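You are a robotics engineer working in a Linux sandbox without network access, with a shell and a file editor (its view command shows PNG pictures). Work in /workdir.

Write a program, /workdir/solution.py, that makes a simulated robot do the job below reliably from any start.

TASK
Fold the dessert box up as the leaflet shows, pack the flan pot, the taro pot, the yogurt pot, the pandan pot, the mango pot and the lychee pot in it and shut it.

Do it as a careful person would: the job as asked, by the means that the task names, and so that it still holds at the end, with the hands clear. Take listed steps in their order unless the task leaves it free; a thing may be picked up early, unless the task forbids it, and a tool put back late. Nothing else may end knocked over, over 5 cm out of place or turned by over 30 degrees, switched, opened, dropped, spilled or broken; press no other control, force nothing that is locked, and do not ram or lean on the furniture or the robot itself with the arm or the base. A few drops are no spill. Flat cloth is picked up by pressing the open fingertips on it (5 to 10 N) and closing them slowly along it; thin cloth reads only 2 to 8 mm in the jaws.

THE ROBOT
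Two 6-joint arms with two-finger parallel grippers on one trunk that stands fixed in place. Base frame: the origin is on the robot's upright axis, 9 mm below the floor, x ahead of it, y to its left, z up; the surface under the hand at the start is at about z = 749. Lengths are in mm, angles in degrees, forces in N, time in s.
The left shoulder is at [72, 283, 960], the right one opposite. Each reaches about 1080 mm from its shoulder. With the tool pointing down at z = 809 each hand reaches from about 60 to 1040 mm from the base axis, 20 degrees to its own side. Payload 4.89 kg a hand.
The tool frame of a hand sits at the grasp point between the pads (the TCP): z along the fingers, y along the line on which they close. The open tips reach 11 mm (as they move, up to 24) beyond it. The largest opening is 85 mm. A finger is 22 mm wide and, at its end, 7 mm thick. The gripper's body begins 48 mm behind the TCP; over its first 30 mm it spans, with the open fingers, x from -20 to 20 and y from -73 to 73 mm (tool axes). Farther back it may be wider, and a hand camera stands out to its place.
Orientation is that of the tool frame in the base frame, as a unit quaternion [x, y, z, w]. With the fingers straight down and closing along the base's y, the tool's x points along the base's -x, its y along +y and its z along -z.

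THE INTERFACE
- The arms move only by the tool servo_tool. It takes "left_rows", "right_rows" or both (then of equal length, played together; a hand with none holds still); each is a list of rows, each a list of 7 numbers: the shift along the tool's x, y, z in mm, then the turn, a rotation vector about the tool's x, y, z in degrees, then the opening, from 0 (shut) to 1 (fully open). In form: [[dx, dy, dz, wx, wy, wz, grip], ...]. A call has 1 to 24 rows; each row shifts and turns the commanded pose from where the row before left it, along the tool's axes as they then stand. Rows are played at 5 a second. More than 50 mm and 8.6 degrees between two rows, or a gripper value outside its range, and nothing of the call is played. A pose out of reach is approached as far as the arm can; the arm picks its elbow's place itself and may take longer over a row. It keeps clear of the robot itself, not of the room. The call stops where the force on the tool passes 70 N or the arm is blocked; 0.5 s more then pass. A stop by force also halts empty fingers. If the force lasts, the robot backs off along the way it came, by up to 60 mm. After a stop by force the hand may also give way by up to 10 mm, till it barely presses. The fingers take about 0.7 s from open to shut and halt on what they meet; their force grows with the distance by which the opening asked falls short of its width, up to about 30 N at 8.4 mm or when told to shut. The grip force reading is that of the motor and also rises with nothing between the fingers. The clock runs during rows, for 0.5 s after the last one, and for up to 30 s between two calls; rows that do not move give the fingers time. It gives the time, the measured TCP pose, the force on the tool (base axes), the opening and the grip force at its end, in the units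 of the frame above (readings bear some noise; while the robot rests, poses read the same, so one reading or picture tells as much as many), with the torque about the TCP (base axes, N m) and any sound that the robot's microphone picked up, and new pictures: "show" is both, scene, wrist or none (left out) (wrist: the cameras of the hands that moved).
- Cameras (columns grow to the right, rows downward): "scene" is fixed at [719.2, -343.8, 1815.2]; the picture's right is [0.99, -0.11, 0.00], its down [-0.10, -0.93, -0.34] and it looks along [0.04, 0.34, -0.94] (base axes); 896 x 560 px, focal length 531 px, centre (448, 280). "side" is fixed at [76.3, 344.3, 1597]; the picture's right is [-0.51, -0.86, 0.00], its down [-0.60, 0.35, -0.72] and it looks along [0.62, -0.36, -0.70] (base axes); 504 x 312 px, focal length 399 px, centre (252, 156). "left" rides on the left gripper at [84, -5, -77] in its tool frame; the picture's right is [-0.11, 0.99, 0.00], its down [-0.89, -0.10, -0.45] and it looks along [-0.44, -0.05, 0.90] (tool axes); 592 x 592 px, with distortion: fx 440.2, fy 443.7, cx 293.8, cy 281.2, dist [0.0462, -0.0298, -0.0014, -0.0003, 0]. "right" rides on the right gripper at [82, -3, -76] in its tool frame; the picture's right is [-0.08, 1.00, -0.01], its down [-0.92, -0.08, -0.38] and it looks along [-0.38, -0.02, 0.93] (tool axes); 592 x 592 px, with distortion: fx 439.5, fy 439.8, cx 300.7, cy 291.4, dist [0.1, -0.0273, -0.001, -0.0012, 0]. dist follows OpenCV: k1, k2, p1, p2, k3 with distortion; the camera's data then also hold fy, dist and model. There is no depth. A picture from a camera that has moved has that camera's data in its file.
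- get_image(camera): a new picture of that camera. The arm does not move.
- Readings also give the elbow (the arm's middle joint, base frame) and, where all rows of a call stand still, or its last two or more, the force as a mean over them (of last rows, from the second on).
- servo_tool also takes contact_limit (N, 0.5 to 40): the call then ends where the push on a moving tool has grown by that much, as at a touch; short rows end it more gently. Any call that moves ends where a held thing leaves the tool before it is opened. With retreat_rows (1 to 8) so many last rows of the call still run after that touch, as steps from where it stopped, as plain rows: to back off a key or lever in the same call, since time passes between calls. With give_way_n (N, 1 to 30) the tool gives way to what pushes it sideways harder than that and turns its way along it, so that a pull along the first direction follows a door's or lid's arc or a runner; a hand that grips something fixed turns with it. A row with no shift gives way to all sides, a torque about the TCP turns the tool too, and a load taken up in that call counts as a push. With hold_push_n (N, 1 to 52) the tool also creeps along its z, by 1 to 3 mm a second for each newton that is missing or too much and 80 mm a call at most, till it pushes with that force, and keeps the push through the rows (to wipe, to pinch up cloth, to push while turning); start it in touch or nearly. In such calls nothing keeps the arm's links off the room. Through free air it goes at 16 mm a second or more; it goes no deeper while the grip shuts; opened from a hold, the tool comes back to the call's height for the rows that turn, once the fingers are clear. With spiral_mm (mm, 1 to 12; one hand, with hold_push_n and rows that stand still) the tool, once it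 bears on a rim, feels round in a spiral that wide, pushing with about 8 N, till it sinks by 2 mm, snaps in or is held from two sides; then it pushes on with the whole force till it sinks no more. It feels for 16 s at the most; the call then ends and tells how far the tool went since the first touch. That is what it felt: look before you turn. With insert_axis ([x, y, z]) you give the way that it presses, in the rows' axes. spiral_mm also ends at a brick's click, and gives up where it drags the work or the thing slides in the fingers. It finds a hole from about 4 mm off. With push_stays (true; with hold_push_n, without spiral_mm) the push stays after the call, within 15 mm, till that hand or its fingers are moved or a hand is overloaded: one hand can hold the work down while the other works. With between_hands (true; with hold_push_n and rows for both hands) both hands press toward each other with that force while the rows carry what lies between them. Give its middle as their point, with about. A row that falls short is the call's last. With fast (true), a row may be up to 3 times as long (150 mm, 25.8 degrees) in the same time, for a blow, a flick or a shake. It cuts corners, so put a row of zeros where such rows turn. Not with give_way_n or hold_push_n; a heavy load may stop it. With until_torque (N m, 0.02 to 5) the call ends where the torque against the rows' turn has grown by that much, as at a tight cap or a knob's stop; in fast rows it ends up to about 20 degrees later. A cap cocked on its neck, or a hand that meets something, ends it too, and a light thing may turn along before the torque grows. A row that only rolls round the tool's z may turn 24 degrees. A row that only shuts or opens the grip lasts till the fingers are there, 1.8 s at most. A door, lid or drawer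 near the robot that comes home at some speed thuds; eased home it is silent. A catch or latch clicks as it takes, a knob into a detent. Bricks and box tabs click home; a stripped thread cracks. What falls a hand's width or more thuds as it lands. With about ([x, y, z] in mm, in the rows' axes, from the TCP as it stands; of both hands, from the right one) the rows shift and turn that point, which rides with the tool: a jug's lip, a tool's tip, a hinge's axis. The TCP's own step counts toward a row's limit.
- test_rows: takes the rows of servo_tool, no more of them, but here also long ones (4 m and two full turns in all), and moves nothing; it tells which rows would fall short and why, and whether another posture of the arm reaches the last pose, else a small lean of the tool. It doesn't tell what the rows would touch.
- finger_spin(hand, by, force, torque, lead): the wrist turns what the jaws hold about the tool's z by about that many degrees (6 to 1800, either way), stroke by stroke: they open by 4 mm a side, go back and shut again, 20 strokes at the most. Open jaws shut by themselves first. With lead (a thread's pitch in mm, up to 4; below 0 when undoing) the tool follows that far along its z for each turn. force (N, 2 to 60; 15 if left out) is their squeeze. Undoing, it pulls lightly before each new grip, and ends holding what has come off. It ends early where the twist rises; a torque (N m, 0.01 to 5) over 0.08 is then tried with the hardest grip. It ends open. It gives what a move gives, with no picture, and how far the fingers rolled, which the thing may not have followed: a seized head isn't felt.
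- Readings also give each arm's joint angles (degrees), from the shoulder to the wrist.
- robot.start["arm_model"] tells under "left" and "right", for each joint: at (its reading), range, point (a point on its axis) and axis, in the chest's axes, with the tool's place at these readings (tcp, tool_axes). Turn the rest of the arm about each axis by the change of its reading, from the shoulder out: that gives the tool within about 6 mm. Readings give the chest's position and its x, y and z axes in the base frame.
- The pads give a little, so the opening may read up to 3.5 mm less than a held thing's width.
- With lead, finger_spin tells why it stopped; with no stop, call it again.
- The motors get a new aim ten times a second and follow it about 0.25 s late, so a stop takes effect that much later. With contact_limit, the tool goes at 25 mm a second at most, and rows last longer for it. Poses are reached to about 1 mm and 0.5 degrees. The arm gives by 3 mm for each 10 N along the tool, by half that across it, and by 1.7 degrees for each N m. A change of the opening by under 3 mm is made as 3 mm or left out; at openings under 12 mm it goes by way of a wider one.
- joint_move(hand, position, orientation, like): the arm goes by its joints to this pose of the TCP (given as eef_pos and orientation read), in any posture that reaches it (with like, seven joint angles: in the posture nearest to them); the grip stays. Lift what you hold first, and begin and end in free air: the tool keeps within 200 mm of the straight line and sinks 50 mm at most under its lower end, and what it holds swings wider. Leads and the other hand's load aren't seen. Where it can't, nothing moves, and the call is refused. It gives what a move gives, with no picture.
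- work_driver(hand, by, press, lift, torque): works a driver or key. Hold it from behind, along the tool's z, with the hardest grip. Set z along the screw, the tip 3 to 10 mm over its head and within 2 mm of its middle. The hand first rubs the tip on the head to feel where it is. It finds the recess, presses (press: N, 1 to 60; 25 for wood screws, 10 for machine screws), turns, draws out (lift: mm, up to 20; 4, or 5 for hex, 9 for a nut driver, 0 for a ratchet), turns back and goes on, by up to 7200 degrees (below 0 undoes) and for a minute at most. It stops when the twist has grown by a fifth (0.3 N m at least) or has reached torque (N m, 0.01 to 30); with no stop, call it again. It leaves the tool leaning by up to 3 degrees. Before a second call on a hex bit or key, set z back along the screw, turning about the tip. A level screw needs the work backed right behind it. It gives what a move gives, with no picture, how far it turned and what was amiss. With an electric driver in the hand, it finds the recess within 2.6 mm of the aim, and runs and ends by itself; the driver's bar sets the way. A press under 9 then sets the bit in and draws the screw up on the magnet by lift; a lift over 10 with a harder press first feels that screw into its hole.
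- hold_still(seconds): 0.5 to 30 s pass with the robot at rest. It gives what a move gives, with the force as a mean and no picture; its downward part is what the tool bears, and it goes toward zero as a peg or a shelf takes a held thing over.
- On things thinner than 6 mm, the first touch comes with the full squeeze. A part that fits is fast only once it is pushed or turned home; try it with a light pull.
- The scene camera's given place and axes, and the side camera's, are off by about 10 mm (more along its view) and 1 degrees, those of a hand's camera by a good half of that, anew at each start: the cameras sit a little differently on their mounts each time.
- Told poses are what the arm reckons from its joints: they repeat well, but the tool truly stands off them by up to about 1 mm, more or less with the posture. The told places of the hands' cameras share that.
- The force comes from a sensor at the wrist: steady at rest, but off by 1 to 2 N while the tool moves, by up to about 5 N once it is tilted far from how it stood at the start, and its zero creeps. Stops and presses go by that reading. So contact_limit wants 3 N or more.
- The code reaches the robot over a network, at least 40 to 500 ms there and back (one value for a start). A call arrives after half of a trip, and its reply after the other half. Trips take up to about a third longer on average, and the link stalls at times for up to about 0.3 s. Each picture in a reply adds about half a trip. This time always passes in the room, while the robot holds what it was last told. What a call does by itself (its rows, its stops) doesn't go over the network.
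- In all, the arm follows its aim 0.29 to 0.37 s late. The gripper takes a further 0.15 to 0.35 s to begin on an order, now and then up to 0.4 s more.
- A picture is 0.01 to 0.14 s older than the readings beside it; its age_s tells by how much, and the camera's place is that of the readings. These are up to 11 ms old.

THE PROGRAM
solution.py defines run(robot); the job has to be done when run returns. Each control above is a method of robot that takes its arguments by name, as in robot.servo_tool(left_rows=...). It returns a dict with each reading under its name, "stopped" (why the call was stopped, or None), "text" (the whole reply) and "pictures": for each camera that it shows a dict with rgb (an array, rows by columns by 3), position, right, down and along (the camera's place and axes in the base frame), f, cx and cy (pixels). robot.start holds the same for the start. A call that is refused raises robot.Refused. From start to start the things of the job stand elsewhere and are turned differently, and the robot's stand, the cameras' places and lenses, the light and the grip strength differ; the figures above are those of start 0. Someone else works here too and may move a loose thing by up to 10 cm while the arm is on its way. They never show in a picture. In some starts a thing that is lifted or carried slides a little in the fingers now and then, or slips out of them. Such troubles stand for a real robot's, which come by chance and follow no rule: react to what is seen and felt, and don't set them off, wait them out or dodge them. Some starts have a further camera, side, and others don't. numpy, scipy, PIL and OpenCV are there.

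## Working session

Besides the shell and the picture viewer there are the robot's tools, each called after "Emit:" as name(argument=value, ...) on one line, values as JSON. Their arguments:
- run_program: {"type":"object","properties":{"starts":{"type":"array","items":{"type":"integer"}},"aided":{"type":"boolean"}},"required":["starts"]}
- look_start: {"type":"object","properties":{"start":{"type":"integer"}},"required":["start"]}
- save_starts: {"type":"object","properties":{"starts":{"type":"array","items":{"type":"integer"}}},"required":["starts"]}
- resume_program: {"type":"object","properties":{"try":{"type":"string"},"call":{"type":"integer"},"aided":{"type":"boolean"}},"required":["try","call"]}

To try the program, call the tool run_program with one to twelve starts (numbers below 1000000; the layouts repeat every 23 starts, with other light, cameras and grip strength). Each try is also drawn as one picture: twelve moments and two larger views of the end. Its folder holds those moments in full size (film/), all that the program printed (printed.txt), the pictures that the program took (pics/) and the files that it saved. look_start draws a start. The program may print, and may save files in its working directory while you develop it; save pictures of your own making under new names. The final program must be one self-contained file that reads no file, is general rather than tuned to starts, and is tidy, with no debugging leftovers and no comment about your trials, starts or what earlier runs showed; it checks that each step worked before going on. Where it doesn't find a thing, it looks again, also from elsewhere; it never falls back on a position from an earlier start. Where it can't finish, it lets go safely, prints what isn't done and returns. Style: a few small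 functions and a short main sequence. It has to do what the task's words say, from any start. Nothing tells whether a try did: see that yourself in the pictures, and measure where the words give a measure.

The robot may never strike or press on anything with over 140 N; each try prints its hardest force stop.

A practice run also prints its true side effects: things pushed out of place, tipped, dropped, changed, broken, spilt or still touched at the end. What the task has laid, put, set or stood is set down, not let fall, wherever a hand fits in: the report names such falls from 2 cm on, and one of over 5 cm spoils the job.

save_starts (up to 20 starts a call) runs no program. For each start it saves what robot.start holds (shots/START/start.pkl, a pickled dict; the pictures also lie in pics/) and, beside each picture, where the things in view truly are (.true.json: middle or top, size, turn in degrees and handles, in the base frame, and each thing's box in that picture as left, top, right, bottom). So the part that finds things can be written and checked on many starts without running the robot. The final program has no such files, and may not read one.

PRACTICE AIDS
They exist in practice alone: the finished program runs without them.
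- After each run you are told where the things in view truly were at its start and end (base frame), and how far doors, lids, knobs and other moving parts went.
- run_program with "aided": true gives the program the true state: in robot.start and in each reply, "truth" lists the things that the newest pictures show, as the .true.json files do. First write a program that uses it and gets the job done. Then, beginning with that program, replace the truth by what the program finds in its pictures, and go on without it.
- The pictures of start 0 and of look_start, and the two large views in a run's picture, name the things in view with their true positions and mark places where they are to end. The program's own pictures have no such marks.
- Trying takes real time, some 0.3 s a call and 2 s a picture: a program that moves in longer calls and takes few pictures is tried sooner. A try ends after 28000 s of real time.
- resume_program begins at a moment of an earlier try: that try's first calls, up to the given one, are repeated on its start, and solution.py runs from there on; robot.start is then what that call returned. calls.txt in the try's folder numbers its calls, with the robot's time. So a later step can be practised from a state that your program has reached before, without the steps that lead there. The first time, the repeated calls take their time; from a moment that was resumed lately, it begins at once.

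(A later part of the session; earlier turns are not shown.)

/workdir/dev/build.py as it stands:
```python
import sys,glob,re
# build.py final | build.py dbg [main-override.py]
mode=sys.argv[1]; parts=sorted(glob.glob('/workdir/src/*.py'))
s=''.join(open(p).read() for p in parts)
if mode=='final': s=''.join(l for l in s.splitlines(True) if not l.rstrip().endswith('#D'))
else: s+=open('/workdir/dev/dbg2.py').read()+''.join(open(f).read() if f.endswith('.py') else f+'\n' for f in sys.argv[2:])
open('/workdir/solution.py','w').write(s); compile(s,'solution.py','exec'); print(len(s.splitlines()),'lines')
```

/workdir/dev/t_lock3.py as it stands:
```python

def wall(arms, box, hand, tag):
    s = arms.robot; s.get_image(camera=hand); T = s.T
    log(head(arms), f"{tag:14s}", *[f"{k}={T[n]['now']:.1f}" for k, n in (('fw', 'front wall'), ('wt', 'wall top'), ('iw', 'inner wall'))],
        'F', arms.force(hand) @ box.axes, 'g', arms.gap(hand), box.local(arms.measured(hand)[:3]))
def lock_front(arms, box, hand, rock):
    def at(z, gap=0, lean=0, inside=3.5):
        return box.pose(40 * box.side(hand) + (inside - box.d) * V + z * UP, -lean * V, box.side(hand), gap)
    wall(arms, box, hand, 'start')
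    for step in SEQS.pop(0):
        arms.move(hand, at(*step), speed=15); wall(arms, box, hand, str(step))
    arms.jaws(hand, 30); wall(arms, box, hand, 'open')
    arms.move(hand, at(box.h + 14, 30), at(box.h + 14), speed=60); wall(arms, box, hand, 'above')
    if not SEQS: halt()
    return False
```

```bash
cd /workdir && cut -c1-200 runs/059*/log.txt
```

```text
plan (np.float64(31.35355807835491), 15) [(0, 'left', array([876., 340.])), (4, 'left', array([884., 428.])), (5, 'right', array([ 884., -396.]))]
RESUMED at down 6 171
#172 t390 start          fw=88.5 wt=74.3 iw=84.9 F [-0.3  2.4  3.5] g 26.40 [-40.6 -60.3  14.1]
#174 t394 (18,)          fw=90.0 wt=69.5 iw=110.5 F [ 2.6  9.2 -6.9] g 9.10 [-40.5 -67.6  14.8]
#176 t395 (18, 0, 0, 2)  fw=90.0 wt=69.5 iw=110.5 F [ 1.4 11.  -6.7] g 9.10 [-40.5 -67.7  14.3]
#178 t396 (18, 0, 8, 2)  fw=90.0 wt=65.4 iw=113.9 F [ 3.1 15.4 -6.1] g 12.80 [-40.4 -68.6  13.9]
#180 t398 (18, 0, 0, 2)  fw=90.2 wt=64.6 iw=115.3 F [ 0.6  4.2 -6.4] g 9.10 [-40.5 -69.8  15. ]
#182 t400 (18, 0, 8, 2)  fw=90.3 wt=58.7 iw=119.0 F [ 2.1 14.9 -6.4] g 12.80 [-40.4 -68.4  14.9]
#184 t401 (18, 0, 0, 2)  fw=90.4 wt=59.9 iw=119.7 F [ 0.2  4.9 -5.8] g 9.10 [-40.7 -70.1  15.5]
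#186 t402 (12, 0, 0, 2)  fw=90.4 wt=59.9 iw=119.6 F [-2.2  1.3  7.3] g 9.10 [-40.7 -70.   15.5]
#188 t404 (6, 0, 0, 2)   fw=90.4 wt=60.5 iw=119.0 F [-4.  -2.3 20.8] g 9.10 [-40.6 -69.9  15.4]
#190 t406 (15, 0, 0, 3.5) fw=90.4 wt=61.1 iw=118.5 F [-4.2 -3.   4. ] g 9.10 [-40.6 -69.8  15.4]
#192 t408 (15, 0, -8, 3.5) fw=90.5 wt=62.0 iw=117.7 F [-0.3 -6.   4.4] g 12.50 [-40.3 -70.   15.7]
#194 t409 (15, 0, 0, 3.5) fw=90.4 wt=60.7 iw=118.8 F [-0.3  3.1  1.3] g 9.10 [-40.3 -68.6  14.4]
#196 t411 (15, 26, 0, 11) fw=88.5 wt=58.8 iw=100.4 F [-0.2  1.8  1. ] g 26.90 [-40.3 -61.5  14.2]
#198 t412 (10, 26, 0, 11) fw=88.7 wt=58.6 iw=102.2 F [0.1 2.2 2. ] g 26.90 [-39.9 -61.4   9.6]
#200 t414 (10,)          fw=90.3 wt=62.3 iw=117.4 F [0.1 3.  0.5] g 9.10 [-40.3 -68.4   8.9]
#202 t416 (10, 0, 8, 2)  fw=90.3 wt=60.8 iw=118.8 F [ 3.1 16.   0.3] g 13.10 [-40.4 -67.7   8.1]
#204 t418 (10, 0, 0, 2)  fw=90.4 wt=61.5 iw=118.1 F [0.1 4.1 0.7] g 9.10 [-40.3 -68.9   9. ]
#206 t420 (10, 0, 8, 2)  fw=90.3 wt=60.6 iw=118.9 F [ 1.7 13.9  0.2] g 13.10 [-40.3 -67.6   8.3]
#208 t422 (10, 0, 0, 2)  fw=90.4 wt=61.3 iw=118.3 F [-0.   4.7  1. ] g 9.10 [-40.4 -69.3   9.2]
#210 t423 open           fw=89.3 wt=61.0 iw=106.8 F [-0.1  2.6  1.1] g 30.40 [-40.5 -70.1   9.6]
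#212 t426 above          fw=52.2 wt=41.5 iw=70.5 F [0.1 1.1 0. ] g 0.00 [-40.1 -69.   68.3]
HALT
```

```bash
cd /workdir; python3 dev/build.py dbg dev/t_lock3.py "SEQS=[[(18,),(18,0,8,2),(18,0,0,2),(18,0,8,2),(18,0,0,2),(10,0,0,2),(10,0,8,2),(10,0,0,2),(10,0,8,2),(10,0,0,2),(6,0,0,2),(6,0,8,2),(6,0,0,2),(6,0,8,2),(6,0,0,2),(6,0,8,2),(6,0,0,2),(14,0,0,2)]]" "RESUME=('056_start155',171)"
```

```text
1293 lines
```

Emit:
resume_program(try="056_start155", call=171, aided=true)

```text
start 155: the program ran to its end; ended at 429 s after 41 calls; force stops 0; side effects: flan box is still touched; flan box back is still touched; picture: runs/060_start155/film.png
truly, at the start (base frame, mm): dessert box middle [790.0, 76.0, 747.0], turned 161.0 degrees; flan pot middle [1067.0, 394.0, 756.0], turned 13.0 degrees; dessert box inside top [789.0, 74.0, 748.0], turned 161.0 degrees; taro pot middle [721.0, -320.0, 756.0], turned -130.0 degrees; yogurt pot middle [922.0, 417.0, 756.0], turned 25.0 degrees; pandan pot middle [750.0, 382.0, 756.0], turned -35.0 degrees; mango pot middle [840.0, -314.0, 756.0], turned 169.0 degrees; lychee pot middle [997.0, -287.0, 756.0], turned -131.0 degrees; dessert box right front ear middle [699.0, 213.0, 747.0], turned to -0.0 degrees (shut 90.0, open 0.0); dessert box inner wall middle [843.0, 228.0, 747.0], turned to -0.0 degrees (shut 90.0, open 0.0); dessert box wall top middle [833.0, 199.0, 747.0], turned to -0.0 degrees (shut 90.0, open 0.0); dessert box front wall middle [823.0, 170.0, 747.0], turned to -0.0 degrees (shut 90.0, open 0.0); dessert box right side middle [666.0, 119.0, 747.0], turned to 0.0 degrees (shut 90.0, open 0.0); dessert box right lid wing middle [611.0, -71.0, 747.0], turned to 0.0 degrees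 (shut 90.0, open 0.0); dessert box lid flap middle [696.0, -192.0, 747.0], turned to 0.0 degrees (shut 90.0, open 0.0); dessert box lid middle [726.0, -107.0, 747.0], turned to -0.0 degrees (shut 90.0, open 0.0)
truly, at the end (base frame, mm): dessert box middle [666.0, 18.0, 747.0], turned -86.0 degrees; flan pot middle [876.0, 340.0, 756.0], turned 9.0 degrees; dessert box inside top [668.0, 18.0, 748.0], turned -86.0 degrees; taro pot middle [721.0, -320.0, 756.0], turned -130.0 degrees; yogurt pot middle [885.0, 427.0, 756.0], turned 26.0 degrees; pandan pot middle [750.0, 382.0, 756.0], turned -35.0 degrees; mango pot middle [840.0, -314.0, 756.0], turned 169.0 degrees; lychee pot middle [884.0, -395.0, 756.0], turned -137.0 degrees; dessert box back wall middle [765.0, 24.0, 747.0], turned to 0.0 degrees (shut 90.0, open 0.0); dessert box inner wall middle [587.0, 12.0, 805.0], turned to 70.6 degrees (shut 90.0, open 0.0); dessert box left back ear middle [728.0, 97.0, 775.0], turned to 92.9 degrees (shut 90.0, open 0.0); dessert box wall top middle [561.0, 10.0, 794.0], turned to 41.5 degrees (shut 90.0, open 0.0); dessert box left front ear middle [592.0, 86.0, 775.0], turned to 88.8 degrees (shut 90.0, open 0.0); dessert box right back ear middle [739.0, -52.0, 775.0], turned to 91.2 degrees (shut 90.0, open 0.0); dessert box front wall middle [577.0, 12.0, 769.0], turned to 52.2 degrees (shut 90.0, open 0.0); dessert box left side middle [659.0, 122.0, 774.0], turned to 88.4 degrees (shut 90.0, open 0.0)
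truly, parts that move: dessert box right front ear turns from 90 (shut) to 0 (open) degrees: -0 at the start, -0 to -0 on the way, -0 at the end; dessert box inner wall turns from 90 (shut) to 0 (open) degrees: -0 at the start, -0 to 120 on the way, 70.6 at the end; dessert box wall top turns from 90 (shut) to 0 (open) degrees: -0 at the start, -0 to 74.3 on the way, 41.5 at the end; dessert box front wall turns from 90 (shut) to 0 (open) degrees: -0 at the start, -0 to 90.5 on the way, 52.2 at the end; dessert box right side turns from 90 (shut) to 0 (open) degrees: 0 at the start, 0 to 0 on the way, 0 at the end; dessert box right lid wing turns from 90 (shut) to 0 (open) degrees: 0 at the start, 0 to 0 on the way, 0 at the end; dessert box lid flap turns from 90 (shut) to 0 (open) degrees: 0 at the start, 0 to 0 on the way, 0 at the end; dessert box lid turns from 90 (shut) to 0 (open) degrees: -0 at the start, -0 to -0 on the way, -0 at the end
```

```bash
cd /workdir && cut -c1-200 runs/060*/log.txt
```

```text
plan (np.float64(31.35355807835491), 15) [(0, 'left', array([876., 340.])), (4, 'left', array([884., 428.])), (5, 'right', array([ 884., -396.]))]
RESUMED at down 6 171
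#172 t390 start          fw=88.5 wt=74.3 iw=84.9 F [-0.3  2.4  3.5] g 26.40 [-40.6 -60.3  14.1]
#174 t393 (18,)          fw=90.0 wt=69.7 iw=110.4 F [-1.2  8.9 -6.2] g 9.10 [-40.5 -67.6  14.5]
#176 t395 (18, 0, 8, 2)  fw=90.2 wt=62.8 iw=116.9 F [ 2.1 14.6 -6.2] g 12.80 [-40.2 -68.2  14.1]
#178 t397 (18, 0, 0, 2)  fw=90.3 wt=62.6 iw=117.1 F [-0.1  3.7 -6.2] g 9.10 [-40.4 -69.7  15.1]
#180 t399 (18, 0, 8, 2)  fw=90.2 wt=57.7 iw=118.8 F [ 2.  14.2 -6.9] g 12.80 [-40.5 -67.8  15.5]
#182 t400 (18, 0, 0, 2)  fw=90.5 wt=59.5 iw=120.0 F [-0.2  4.2 -3.7] g 9.10 [-40.4 -69.9  15.9]
#184 t402 (10, 0, 0, 2)  fw=90.4 wt=59.9 iw=119.6 F [-3.4 -0.6 14.2] g 9.10 [-40.4 -69.9  15.9]
#186 t404 (10, 0, 8, 2)  fw=90.4 wt=60.3 iw=119.2 F [-0.6 10.9 11.3] g 13.60 [-40.3 -68.1  14.6]
#188 t406 (10, 0, 0, 2)  fw=90.4 wt=61.6 iw=118.1 F [-2.2  0.6  9.3] g 9.10 [-40.3 -69.8  14. ]
#190 t408 (10, 0, 8, 2)  fw=90.3 wt=61.3 iw=118.3 F [-0.4 12.1  7. ] g 13.60 [-40.1 -68.1  12.9]
#192 t410 (10, 0, 0, 2)  fw=90.3 wt=62.5 iw=117.2 F [-1.9  1.3  6.3] g 9.10 [-40.1 -69.8  12.2]
#194 t411 (6, 0, 0, 2)   fw=90.3 wt=62.5 iw=117.2 F [-3.6 -0.9 16.1] g 9.10 [-40.1 -69.8  12.2]
#196 t413 (6, 0, 8, 2)   fw=90.3 wt=62.5 iw=117.2 F [-1.2 10.7 13.2] g 13.60 [-40.  -68.1  11.2]
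#198 t414 (6, 0, 0, 2)   fw=90.3 wt=63.6 iw=116.2 F [-2.6  0.5 12.3] g 9.10 [-40.1 -69.8  10.7]
#200 t416 (6, 0, 8, 2)   fw=90.2 wt=63.2 iw=116.6 F [-1.4 11.4  9.4] g 13.10 [-40.  -68.1   9.7]
#202 t418 (6, 0, 0, 2)   fw=90.2 wt=64.3 iw=115.6 F [-2.   1.1  9.3] g 9.10 [-39.9 -70.    9. ]
#204 t420 (6, 0, 8, 2)   fw=90.2 wt=63.8 iw=116.0 F [ 2.  11.3  6.8] g 13.10 [-39.9 -68.1   7.9]
#206 t422 (6, 0, 0, 2)   fw=90.2 wt=64.6 iw=115.2 F [-1.9  1.8  7.4] g 9.10 [-39.9 -70.1   7.6]
#208 t423 (14, 0, 0, 2)  fw=90.2 wt=64.1 iw=115.7 F [ 0.6  6.8 -8.9] g 9.10 [-39.9 -69.9   9. ]
#210 t426 open           fw=89.1 wt=60.7 iw=105.5 F [0.8 2.5 1.5] g 30.40 [-39.7 -70.1  13.2]
#212 t429 above          fw=52.2 wt=41.5 iw=70.6 F [-0.6  1.   0.2] g 0.00 [-40.  -68.9  68.7]
HALT
```

```bash
cd /workdir; python3 dev/build.py dbg dev/t_lock3.py "SEQS=[[(13,),(13,)]]" "RESUME=('056_start155',171)"
```

```text
1293 lines
```

Emit:
resume_program(try="056_start155", call=171, aided=true)

```text
start 155: the program ran to its end; ended at 400 s after 9 calls; force stops 0; side effects: flan box is still touched; flan box inner is still touched; flan box back is still touched; picture: runs/061_start155/film.png
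truly, at the start (base frame, mm): dessert box middle [790.0, 76.0, 747.0], turned 161.0 degrees; flan pot middle [1067.0, 394.0, 756.0], turned 13.0 degrees; dessert box inside top [789.0, 74.0, 748.0], turned 161.0 degrees; taro pot middle [721.0, -320.0, 756.0], turned -130.0 degrees; yogurt pot middle [922.0, 417.0, 756.0], turned 25.0 degrees; pandan pot middle [750.0, 382.0, 756.0], turned -35.0 degrees; mango pot middle [840.0, -314.0, 756.0], turned 169.0 degrees; lychee pot middle [997.0, -287.0, 756.0], turned -131.0 degrees; dessert box right front ear middle [699.0, 213.0, 747.0], turned to -0.0 degrees (shut 90.0, open 0.0); dessert box inner wall middle [843.0, 228.0, 747.0], turned to -0.0 degrees (shut 90.0, open 0.0); dessert box wall top middle [833.0, 199.0, 747.0], turned to -0.0 degrees (shut 90.0, open 0.0); dessert box front wall middle [823.0, 170.0, 747.0], turned to -0.0 degrees (shut 90.0, open 0.0); dessert box right side middle [666.0, 119.0, 747.0], turned to 0.0 degrees (shut 90.0, open 0.0); dessert box right lid wing middle [611.0, -71.0, 747.0], turned to 0.0 degrees (shut 90.0, open 0.0); dessert box lid flap middle [696.0, -192.0, 747.0], turned to 0.0 degrees (shut 90.0, open 0.0); dessert box lid middle [726.0, -107.0, 747.0], turned to -0.0 degrees (shut 90.0, open 0.0)
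truly, at the end (base frame, mm): dessert box middle [668.0, 18.0, 747.0], turned -87.0 degrees; flan pot middle [876.0, 340.0, 756.0], turned 9.0 degrees; dessert box inside top [670.0, 18.0, 748.0], turned -87.0 degrees; taro pot middle [721.0, -320.0, 756.0], turned -130.0 degrees; yogurt pot middle [885.0, 427.0, 756.0], turned 26.0 degrees; pandan pot middle [750.0, 382.0, 756.0], turned -35.0 degrees; mango pot middle [840.0, -314.0, 756.0], turned 169.0 degrees; lychee pot middle [884.0, -395.0, 756.0], turned -137.0 degrees; dessert box back wall middle [768.0, 24.0, 747.0], turned to 0.0 degrees (shut 90.0, open 0.0); dessert box inner wall middle [588.0, 13.0, 808.0], turned to 63.2 degrees (shut 90.0, open 0.0); dessert box left back ear middle [730.0, 96.0, 775.0], turned to 92.9 degrees (shut 90.0, open 0.0); dessert box wall top middle [563.0, 11.0, 794.0], turned to 41.9 degrees (shut 90.0, open 0.0); dessert box left front ear middle [595.0, 86.0, 775.0], turned to 88.5 degrees (shut 90.0, open 0.0); dessert box right back ear middle [740.0, -53.0, 775.0], turned to 91.2 degrees (shut 90.0, open 0.0); dessert box front wall middle [579.0, 12.0, 769.0], turned to 52.2 degrees (shut 90.0, open 0.0); dessert box left side middle [662.0, 122.0, 774.0], turned to 88.4 degrees (shut 90.0, open 0.0)
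truly, parts that move: dessert box right front ear turns from 90 (shut) to 0 (open) degrees: -0 at the start, -0 to -0 on the way, -0 at the end; dessert box inner wall turns from 90 (shut) to 0 (open) degrees: -0 at the start, -0 to 109.9 on the way, 63.2 at the end; dessert box wall top turns from 90 (shut) to 0 (open) degrees: -0 at the start, -0 to 74.3 on the way, 41.9 at the end; dessert box front wall turns from 90 (shut) to 0 (open) degrees: -0 at the start, -0 to 90 on the way, 52.2 at the end; dessert box right side turns from 90 (shut) to 0 (open) degrees: 0 at the start, 0 to 0 on the way, 0 at the end; dessert box right lid wing turns from 90 (shut) to 0 (open) degrees: 0 at the start, 0 to 0 on the way, 0 at the end; dessert box lid flap turns from 90 (shut) to 0 (open) degrees: 0 at the start, 0 to 0 on the way, 0 at the end; dessert box lid turns from 90 (shut) to 0 (open) degrees: -0 at the start, -0 to -0 on the way, -0 at the end
```

```bash
cd /workdir && cut -c1-200 runs/061*/log.txt; grep -hE "squeeze|press|click|down 250" runs/03[3-7]_*/log.txt | cut -c1-150 | head -50
```

```text
plan (np.float64(31.35355807835491), 15) [(0, 'left', array([876., 340.])), (4, 'left', array([884., 428.])), (5, 'right', array([ 884., -396.]))]
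RESUMED at down 6 171
#172 t390 start          fw=88.5 wt=74.3 iw=84.9 F [-0.3  2.4  3.5] g 26.40 [-40.6 -60.3  14.1]
#174 t393 (13,)          fw=90.0 wt=70.2 iw=109.9 F [0.7 6.3 1. ] g 9.10 [-40.3 -67.6  12.7]
#176 t394 (13,)          fw=90.0 wt=70.2 iw=109.9 F [0.8 6.3 0.8] g 9.10 [-40.3 -67.7  12.7]
#178 t397 open           fw=89.1 wt=63.9 iw=103.2 F [-1.3  3.3  1.4] g 30.40 [-40.3 -68.4  13. ]
#180 t400 above          fw=52.2 wt=41.9 iw=63.2 F [-0.3  0.5  0.4] g 0.00 [-40.2 -68.9  69.4]
HALT
#186 t425 down 250 l [-39.1 -64.3  13.3] e[ 0.9 -0.5  0.6] F[1.  0.7 4. ] g26.8
#166 t369 down 250 l [-39.7 -60.1  14.1] e[0. 0. 0.] F[0.8 1.4 2.3] g27.7
#184 t414 down 250 l [-39.8 -63.7  14.2] e[0.2 0.1 1.5] F[1.8 4.2 3.6] g25.9
   >>#192 heard: click, click
#192 t427 press l [-40.  -70.4  53.6] e[ 0.   0.4 11.4] F[-5.1 -2.5 26. ] g0.0
#217 t544 down 250 l [-39.8 -69.2  14.9] e[0.2 1.4 2.2] F[0.5 3.2 5.4] g25.3
#225 t558 press l [-39.7 -76.5  54.4] e[ 0.3  0.8 13.9] F[-2.2 -5.3 28.5] g0.0
#171 t377 down 250 l [-39.6 -61.1  15.2] e[0.4 0.5 2.1] F[-0.1  1.8  5. ] g25.5
   >>#177 heard: click, click
#177 t387 press l [-39.9 -68.4  59.2] e[ 0.1  1.1 11.6] F[-4.1 -2.5 26. ] g0.0
#188 t492 down 250 l [-39.9 -65.8  15.4] e[0.1 1.1 2.3] F[1.1 2.  2.9] g26.6
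#194 t503 press l [-40.2 -74.4  63.7] e[-0.2  0.9 13.2] F[-4.  -4.7 29.2] g0.0
#218 t548 squeeze 37.9 l [-40.2 -78.3  17.3] e[-0.2  0.5 -0.7] F[ 1.   3.6 -1.1] g9.2 r [-14.6  61.4   4.8] e[-0.6 -0.6 15.3] F[ 0.7 -5.9 29.7] g41.2
#219 t548 ANG squeeze fw=90 iw=106 lbe=95 lfe=90 ls=90 rbe=96 wt=74 | [ 676.  -48.  732. -100.    0.]
   >>#222 heard: click, click
#222 t557 press l [-39.8 -77.   64.3] e[ 0.2  0.3 -0.5] F[ 0.6 -0.2 -0.5] g0.0
#223 t557 ANG press fw=89 iw=91 lbe=95 lfe=90 ls=90 rbe=96 wt=88 | [ 677.  -48.  732. -100.    0.]
```

```bash
cd /workdir && ls && cat src/e_fold.py
```

```text
dev
pics
runs
shots
solution.py
src
start0
tmp


# ---------------------------------------------------------------- holding and shifting the box

@contextmanager
def pressing(arms, box, hand):
    """Meanwhile the hand presses the card under its tips on the table."""
    arms.shift(hand, (box.origin[2] - 10.5 - arms.aim[hand][2]) * UP, speed=35)
    st(arms, box, "hold", hand)  #D
    need(arms.force(hand)[2] > 12 and arms.measured(hand)[2] < box.origin[2] + 8, "the box could not be held down")
    yield
    arms.lift(hand)
    arms.rest(hand)


def holding(arms, box, hand, point, away, lean=10):
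    arms.rest(OTHER[hand])
    free = arms.travel(hand, box.pose(point + 30 * UP, lean * away, away, 40), box.origin[2] + 90, 40)
    need(free, "something lies where the box is to be held")
    return pressing(arms, box, hand)


def rocking(arms, box, hand, out, reach):
    """Rocks the box about the foot of its back wall until the part toward `out` lies flat, and holds that."""
    side = box.side(hand)
    arc = [box.pose(swung(box.d * V + 25 * side, out, a, reach, -4), 12 * side, side) for a in np.linspace(66, 0, 12)]
    arms.rest(OTHER[hand])
    arms.travel(hand, arc[0], box.origin[2] + 220)
    arms.move(hand, *arc, speed=60)
    return pressing(arms, box, hand)


def grip_wall(arms, box, hand, pose, depth):
    arms.rest(OTHER[hand])
    need(arms.travel(hand, pose, box.origin[2] + 120, depth + 10) and arms.jaws(hand, 0), "a wall could not be gripped")


def release(arms, hand):
    arms.jaws(hand, 50)
    arms.lift(hand, 50)


def drag(arms, box, goal):
    hand, way = nearer_hand(box.origin), goal.origin - box.origin
    arms.rest(OTHER[hand])
    arms.travel(hand, hand_pose(box.at(20 * V + 20 * UP)), box.origin[2] + 85)
    arms.shift(hand, -22 * UP, speed=30)
    arms.shift(hand, way + 7 * unit(way), speed=80)
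    arms.lift(hand)


def carry(arms, box, goal, walls=(U, -U)):
    """Slides the box to the goal by one of these side walls, with the hand and grip that strain least."""
    ways = [(hand, [b.pose(box.w * wall + 20 * V + (box.h - 32) * UP, 0 * U, camera) for b in box.way_to(goal)])
            for hand in HANDS for wall in walls for camera in (V, -V)]
    hand, way = min(ways, key=lambda option: max(strain(option[0], pose) for pose in option[1]))
    grip_wall(arms, box, hand, shifted(way[0], 0 * U, 60), 32)
    arms.move(hand, *way, speed=90)
    st(arms, goal, "carried", hand)  #D
    release(arms, hand)


def bring(arms, box, goal, parts, shift, *how):
    for _ in range(3):
        shift(arms, box, goal, *how)
        box = locate(arms, goal, parts)
        if apart(box.origin, goal.origin) < 8 and abs(wrapped(box.yaw - goal.yaw)) < 5:
            return box
    raise Trouble("the box could not be slid to the table's edge")


# ---------------------------------------------------------------- folding

def lay_over(arms, box, hand, hinge, out, length, camera, angle, seconds, away=0 * U):
    """Folds up a panel that juts over the table's edge, holds the crease, and feels that the panel came along."""
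    hinge = hinge + CARD / 2 * UP

    def at(fold, reach):
        lean = np.interp(fold, [10, 70], [40, 10 if length < 70 else 25]) * out
        aside, gap = np.interp(fold, [20, 90], [0, 1]) * away, np.interp(fold, [50, 130, 160], [60, 30, 20])
        return box.pose(swung(hinge, out, fold, reach, CARD / 2), lean + aside, camera, gap, out)

    def arc(first, last):
        return [at(fold, length - 12) for fold in np.linspace(first, last, 2 + int(abs(last - first) / 9))]

    def missing():
        pose = arms.measured(hand)
        pad = box.local(hand_pose(pose[:3], pose[3:5], *pose[5:], -box.axes @ out)[:3]) - hinge
        return angle - np.degrees(np.arctan2(pad[2], pad @ out))

    below, upright = -np.degrees(16 / length), min(angle, 100)
    arms.travel(hand, shifted(at(0, length + 20), 25 * UP), box.origin[2] + 100)
    arms.move(hand, at(below, length + 20), *arc(below, angle + 3), speed=max(55, length / 2))
    for _ in range(5):
        if angle == upright or missing() < 2 or np.linalg.norm(arms.force(hand)) > 35:
            break
        arms.shift(hand, -min(6, missing() + 2) * UP, speed=20)
    st(arms, box, f"sweep {angle - missing():.0f}", hand); ang(arms, "folded", hand)  #D
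    arms.wait(seconds)
    pinch = box.pose(swung(hinge, out, upright, length - 14), (90 - upright) * out + away, camera)
    arms.move(hand, *arc(angle, upright), shifted(pinch, -10 * box.axes @ out, 23), pinch, pinch, pinch, speed=80)
    st(arms, box, "pinch", hand)  #D
    need(arms.holds(hand), "a panel slipped off the finger")
    arms.move(hand, *arc(upright, angle / 2), speed=80)
    ang(arms, "released", hand)  #D


def fold_ear(arms, box, hand, end):
    """Swings an ear inward with shut jaws, then creases it between the jaws against its side wall."""
    side = box.side(hand)

    def at(inside, beyond, gap=0, z=box.h - 32, lean=3):
        return box.pose((box.w - inside) * side + (box.d - 3.5 + beyond) * end + z * UP, lean * side, -V, gap, -side)

    low = [at(*point, 0, 9, 15) for point in ((-70, 20), (-50, 37), (-29, 48), (-5, 52), (18, 44))]
    need(arms.travel(hand, low[0], box.origin[2] + 85, 50), "something lies beside an ear")
    arms.move(hand, *low, at(28, 28), at(30, 19), at(30, 19, 54), speed=60)
    arms.move(hand, at(27, 0, 52), at(24, -22, 50), at(15, -24, 17), speed=50)
    st(arms, box, f"ear {arms.reply[hand + '_finger_force']}", hand)  #D
    arms.move(hand, *[at(1.5, -24, 0)] * 3, speed=30)
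    st(arms, box, "ear", hand)  #D
    need(arms.gap(hand) > 1.5 * CARD, "an ear did not fold in")
    arms.move(hand, at(24, -22, 50), at(27, 0, 52), at(27, 22, 52), speed=50)
    ang(arms, "released", hand)  #D


def lock_front(arms, box, hand, rock):
    """Squeezes the double wall, rocks it so that the tabs slide to their slots and dip in, and presses them home."""
    def at(z, gap=0, lean=0, inside=3.5):
        return box.pose(40 * box.side(hand) + (inside - box.d) * V + z * UP, -lean * V, box.side(hand), gap)

    arms.move(hand, at(18), *[at(18, 0, lean, 2) for lean in (0, rock, 0, rock, 0)], at(17, 0, -DIP, 0), speed=15)
    st(arms, box, f"squeeze {arms.reply[hand + '_finger_force']}", hand); ang(arms, "squeeze", hand)  #D
    need(arms.gap(hand) < 5 * CARD, "the inner wall did not go home")
    arms.jaws(hand, 30)
    ang(arms, "opened", hand)  #D
    arms.move(hand, at(box.h + 14, 30), at(box.h + 14), at(box.h + 12), speed=60)
    arms.move(hand, at(box.h - 10), at(box.h + 14), speed=25)
    st(arms, box, "press", hand); ang(arms, "press", hand)  #D
    return arms.clicks > 0


def roll_front(arms, box, hand):
    """Raises the front wall, rolls the inner wall over the ears and locks it. If it springs back, rolls it again."""
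    side = box.side(hand)
    lay_over(arms, box, hand, 40 * side - box.d * V, -V, 2 * box.h + 5, side, 90, 1)
    foot = 40 * side - box.d * V + CARD / 2 * UP
    top = foot + (box.h - 0.7) * UP

    def at(point, lean, gap=70):
        return box.pose(point, -lean * V, side, gap, V)

    arms.travel(hand, at(swung(foot, -V, 22, 2 * box.h + 35), 45), box.origin[2] + 130)
    arms.move(hand, *[at(swung(foot, -V, a, box.h + 38, 4), 45) for a in range(30, 91, 10)], speed=70)
    arms.move(hand, *[at(swung(top, -V, a, 38, 4), 45 - (a - 90) / 4.5) for a in range(105, 181, 15)], speed=40)
    st(arms, box, "over", hand); ang(arms, "over", hand)  #D
    for rock in (8, 12, 16):
        for a, reach in ((180, 32), (200, 32), (220, 33), (230, box.h - 18), (240, box.h - 12), (250, box.h - 10)):
            tip, lean = swung(top + 7 * V, -V, a, reach, CARD / 2), (270 - a) / 4
            arms.move(hand, at(tip, lean, (tip[1] + box.d + 2) / np.cos(np.radians(lean))), speed=20)
            st(arms, box, f"down {a}", hand)  #D
            need(arms.force(hand)[2] < 25, "the inner wall jammed")
        if lock_front(arms, box, hand, rock):
            return
        arms.move(hand, *[at(top + v * V + z * UP, 45) for v, z in ((-15, 60), (-15, 28), (47, 33))], speed=60)
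        st(arms, box, "RETRY roll", hand); ang(arms, "reroll", hand)  #D
    raise Trouble("the inner wall's tabs did not click")


def fold_tray(arms, box, table, stops):
    side, end, hand = overhang(box, table)
    box = bring(arms, box, stops.side_out, FLAT, drag)
    with holding(arms, box, hand, (box.d - 24) * end - 45 * side, end, 22):
        lay_over(arms, box, OTHER[hand], box.w * side + 10 * end, side, box.h, -end, 157, 4)
    box = bring(arms, box, stops.front_out, ENDS, carry, [side])
    hand = nearer_hand(-box.axes @ side)
    with holding(arms, box, OTHER[hand], 8 * V + 42 * side, side):
        lay_over(arms, box, hand, -box.w * side - (box.d - 17) * V, -side, box.h, -V, 157, 4)
        for end in (-V, V):
            fold_ear(arms, box, hand, end)
    with holding(arms, box, hand, 8 * V - 42 * side, -side):
        for end in (V, -V):
            fold_ear(arms, box, OTHER[hand], end)
    box = locate(arms, box, ENDS)
    with holding(arms, box, OTHER[hand], 62 * V - 14 * side, side, 17):
        roll_front(arms, box, hand)
    return box


def fold_lid(arms, box, stops):
    """Creases the back wall, the wings and the flap. The flap keeps some spring, which will hold the lid shut."""
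    carry(arms, box, stops.halfway)
    box = bring(arms, stops.halfway, stops.lid_out, OPEN, carry)
    far = min(HANDS, key=stops.far_strain)
    near, side, lid_end = OTHER[far], -box.side(far), (box.d + box.h + box.lid) * V
    with holding(arms, box, far, -35 * side, -side, 22):
        lay_over(arms, box, near, 50 * side + box.d * V, V, box.h + box.lid + box.flap, side, 88, 2)
        arms.shift(near, 50 * UP + 30 * box.axes @ V)
    box = locate(arms, box, TRAY)
    for hand in (far, near):
        wing = box.side(hand)
        with rocking(arms, box, OTHER[hand], V, box.h + box.lid - 86):
            lay_over(arms, box, hand, lid_end - 35 * V + (box.w - 4) * wing, wing, box.h - 10, V, 154, 4)
            if hand == near:
                lay_over(arms, box, hand, lid_end + 40 * side, V, box.flap, side, 97, 2, 12 * side)
    with rocking(arms, box, far, -V, 75):
        pass
    return bring(arms, box, stops.packing, TRAY, carry)
```

```bash
cd /workdir; diff -r tmp/src_056 src; cat dev/t_lock3.py; cat dev/build.py
```

```text
diff -r tmp/src_056/e_fold.py src/e_fold.py
126a127,142
> def lock_front(arms, box, hand, rock):
>     """Squeezes the double wall, rocks it so that the tabs slide to their slots and dip in, and presses them home."""
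>     def at(z, gap=0, lean=0, inside=3.5):
>         return box.pose(40 * box.side(hand) + (inside - box.d) * V + z * UP, -lean * V, box.side(hand), gap)
> 
>     arms.move(hand, at(18), *[at(18, 0, lean, 2) for lean in (0, rock, 0, rock, 0)], at(17, 0, -DIP, 0), speed=15)
>     st(arms, box, f"squeeze {arms.reply[hand + '_finger_force']}", hand); ang(arms, "squeeze", hand)  #D
>     need(arms.gap(hand) < 5 * CARD, "the inner wall did not go home")
>     arms.jaws(hand, 30)
>     ang(arms, "opened", hand)  #D
>     arms.move(hand, at(box.h + 14, 30), at(box.h + 14), at(box.h + 12), speed=60)
>     arms.move(hand, at(box.h - 10), at(box.h + 14), speed=25)
>     st(arms, box, "press", hand); ang(arms, "press", hand)  #D
>     return arms.clicks > 0
> 
> 
128c144
<     """Raises the front wall and rolls the inner wall over the ears."""
---
>     """Raises the front wall, rolls the inner wall over the ears and locks it. If it springs back, rolls it again."""
141,152d156
<     for a, reach in ((180, 32), (200, 32), (220, 33), (230, box.h - 18), (240, box.h - 12), (250, box.h - 10)):
<         tip, lean = swung(top + 7 * V, -V, a, reach, CARD / 2), (270 - a) / 4
<         arms.move(hand, at(tip, lean, (tip[1] + box.d + 2) / np.cos(np.radians(lean))), speed=20)
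<         st(arms, box, f"down {a}", hand)  #D
<         need(arms.force(hand)[2] < 25, "the inner wall jammed")
< 
< 
< def lock_front(arms, box, hand):
<     """Squeezes the double wall, rocking it so that the tabs slide to their slots, and presses them home."""
<     def at(z, gap=0, lean=0, inside=3.5):
<         return box.pose(40 * box.side(hand) + (inside - box.d) * V + z * UP, -lean * V, box.side(hand), gap)
< 
154,161c158,163
<         arms.move(hand, at(18), *[at(18, 0, lean, 2) for lean in (0, rock, 0, rock, 0)], speed=15)
<         st(arms, box, f"squeeze {arms.reply[hand + '_finger_force']}"); ang(arms, "squeeze", hand)  #D
<         need(arms.gap(hand) < 5 * CARD, "the inner wall did not go home")
<         arms.jaws(hand, 30)
<         arms.move(hand, at(box.h + 14, 30), at(box.h + 14), at(box.h + 12), speed=60)
<         arms.move(hand, at(box.h - 10), at(box.h + 14), speed=25)
<         st(arms, box, "press", hand); ang(arms, "press", hand)  #D
<         if arms.clicks:
---
>         for a, reach in ((180, 32), (200, 32), (220, 33), (230, box.h - 18), (240, box.h - 12), (250, box.h - 10)):
>             tip, lean = swung(top + 7 * V, -V, a, reach, CARD / 2), (270 - a) / 4
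>             arms.move(hand, at(tip, lean, (tip[1] + box.d + 2) / np.cos(np.radians(lean))), speed=20)
>             st(arms, box, f"down {a}", hand)  #D
>             need(arms.force(hand)[2] < 25, "the inner wall jammed")
>         if lock_front(arms, box, hand, rock):
163,164c165,166
<         arms.jaws(hand, 30)
<         arms.move(hand, at(14, 30), speed=60)
---
>         arms.move(hand, *[at(top + v * V + z * UP, 45) for v, z in ((-15, 60), (-15, 28), (47, 33))], speed=60)
>         st(arms, box, "RETRY roll", hand); ang(arms, "reroll", hand)  #D
185d186
<         lock_front(arms, box, hand)

def wall(arms, box, hand, tag):
    s = arms.robot; s.get_image(camera=hand); T = s.T
    log(head(arms), f"{tag:14s}", *[f"{k}={T[n]['now']:.1f}" for k, n in (('fw', 'front wall'), ('wt', 'wall top'), ('iw', 'inner wall'))],
        'F', arms.force(hand) @ box.axes, 'g', arms.gap(hand), box.local(arms.measured(hand)[:3]))
def lock_front(arms, box, hand, rock):
    def at(z, gap=0, lean=0, inside=3.5):
        return box.pose(40 * box.side(hand) + (inside - box.d) * V + z * UP, -lean * V, box.side(hand), gap)
    wall(arms, box, hand, 'start')
    for step in SEQS.pop(0):
        arms.move(hand, at(*step), speed=15); wall(arms, box, hand, str(step))
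    arms.jaws(hand, 30); wall(arms, box, hand, 'open')
    arms.move(hand, at(box.h + 14, 30), at(box.h + 14), speed=60); wall(arms, box, hand, 'above')
    if not SEQS: halt()
    return False
import sys,glob,re
# build.py final | build.py dbg [main-override.py]
mode=sys.argv[1]; parts=sorted(glob.glob('/workdir/src/*.py'))
s=''.join(open(p).read() for p in parts)
if mode=='final': s=''.join(l for l in s.splitlines(True) if not l.rstrip().endswith('#D'))
else: s+=open('/workdir/dev/dbg2.py').read()+''.join(open(f).read() if f.endswith('.py') else f+'\n' for f in sys.argv[2:])
open('/workdir/solution.py','w').write(s); compile(s,'solution.py','exec'); print(len(s.splitlines()),'lines')
```

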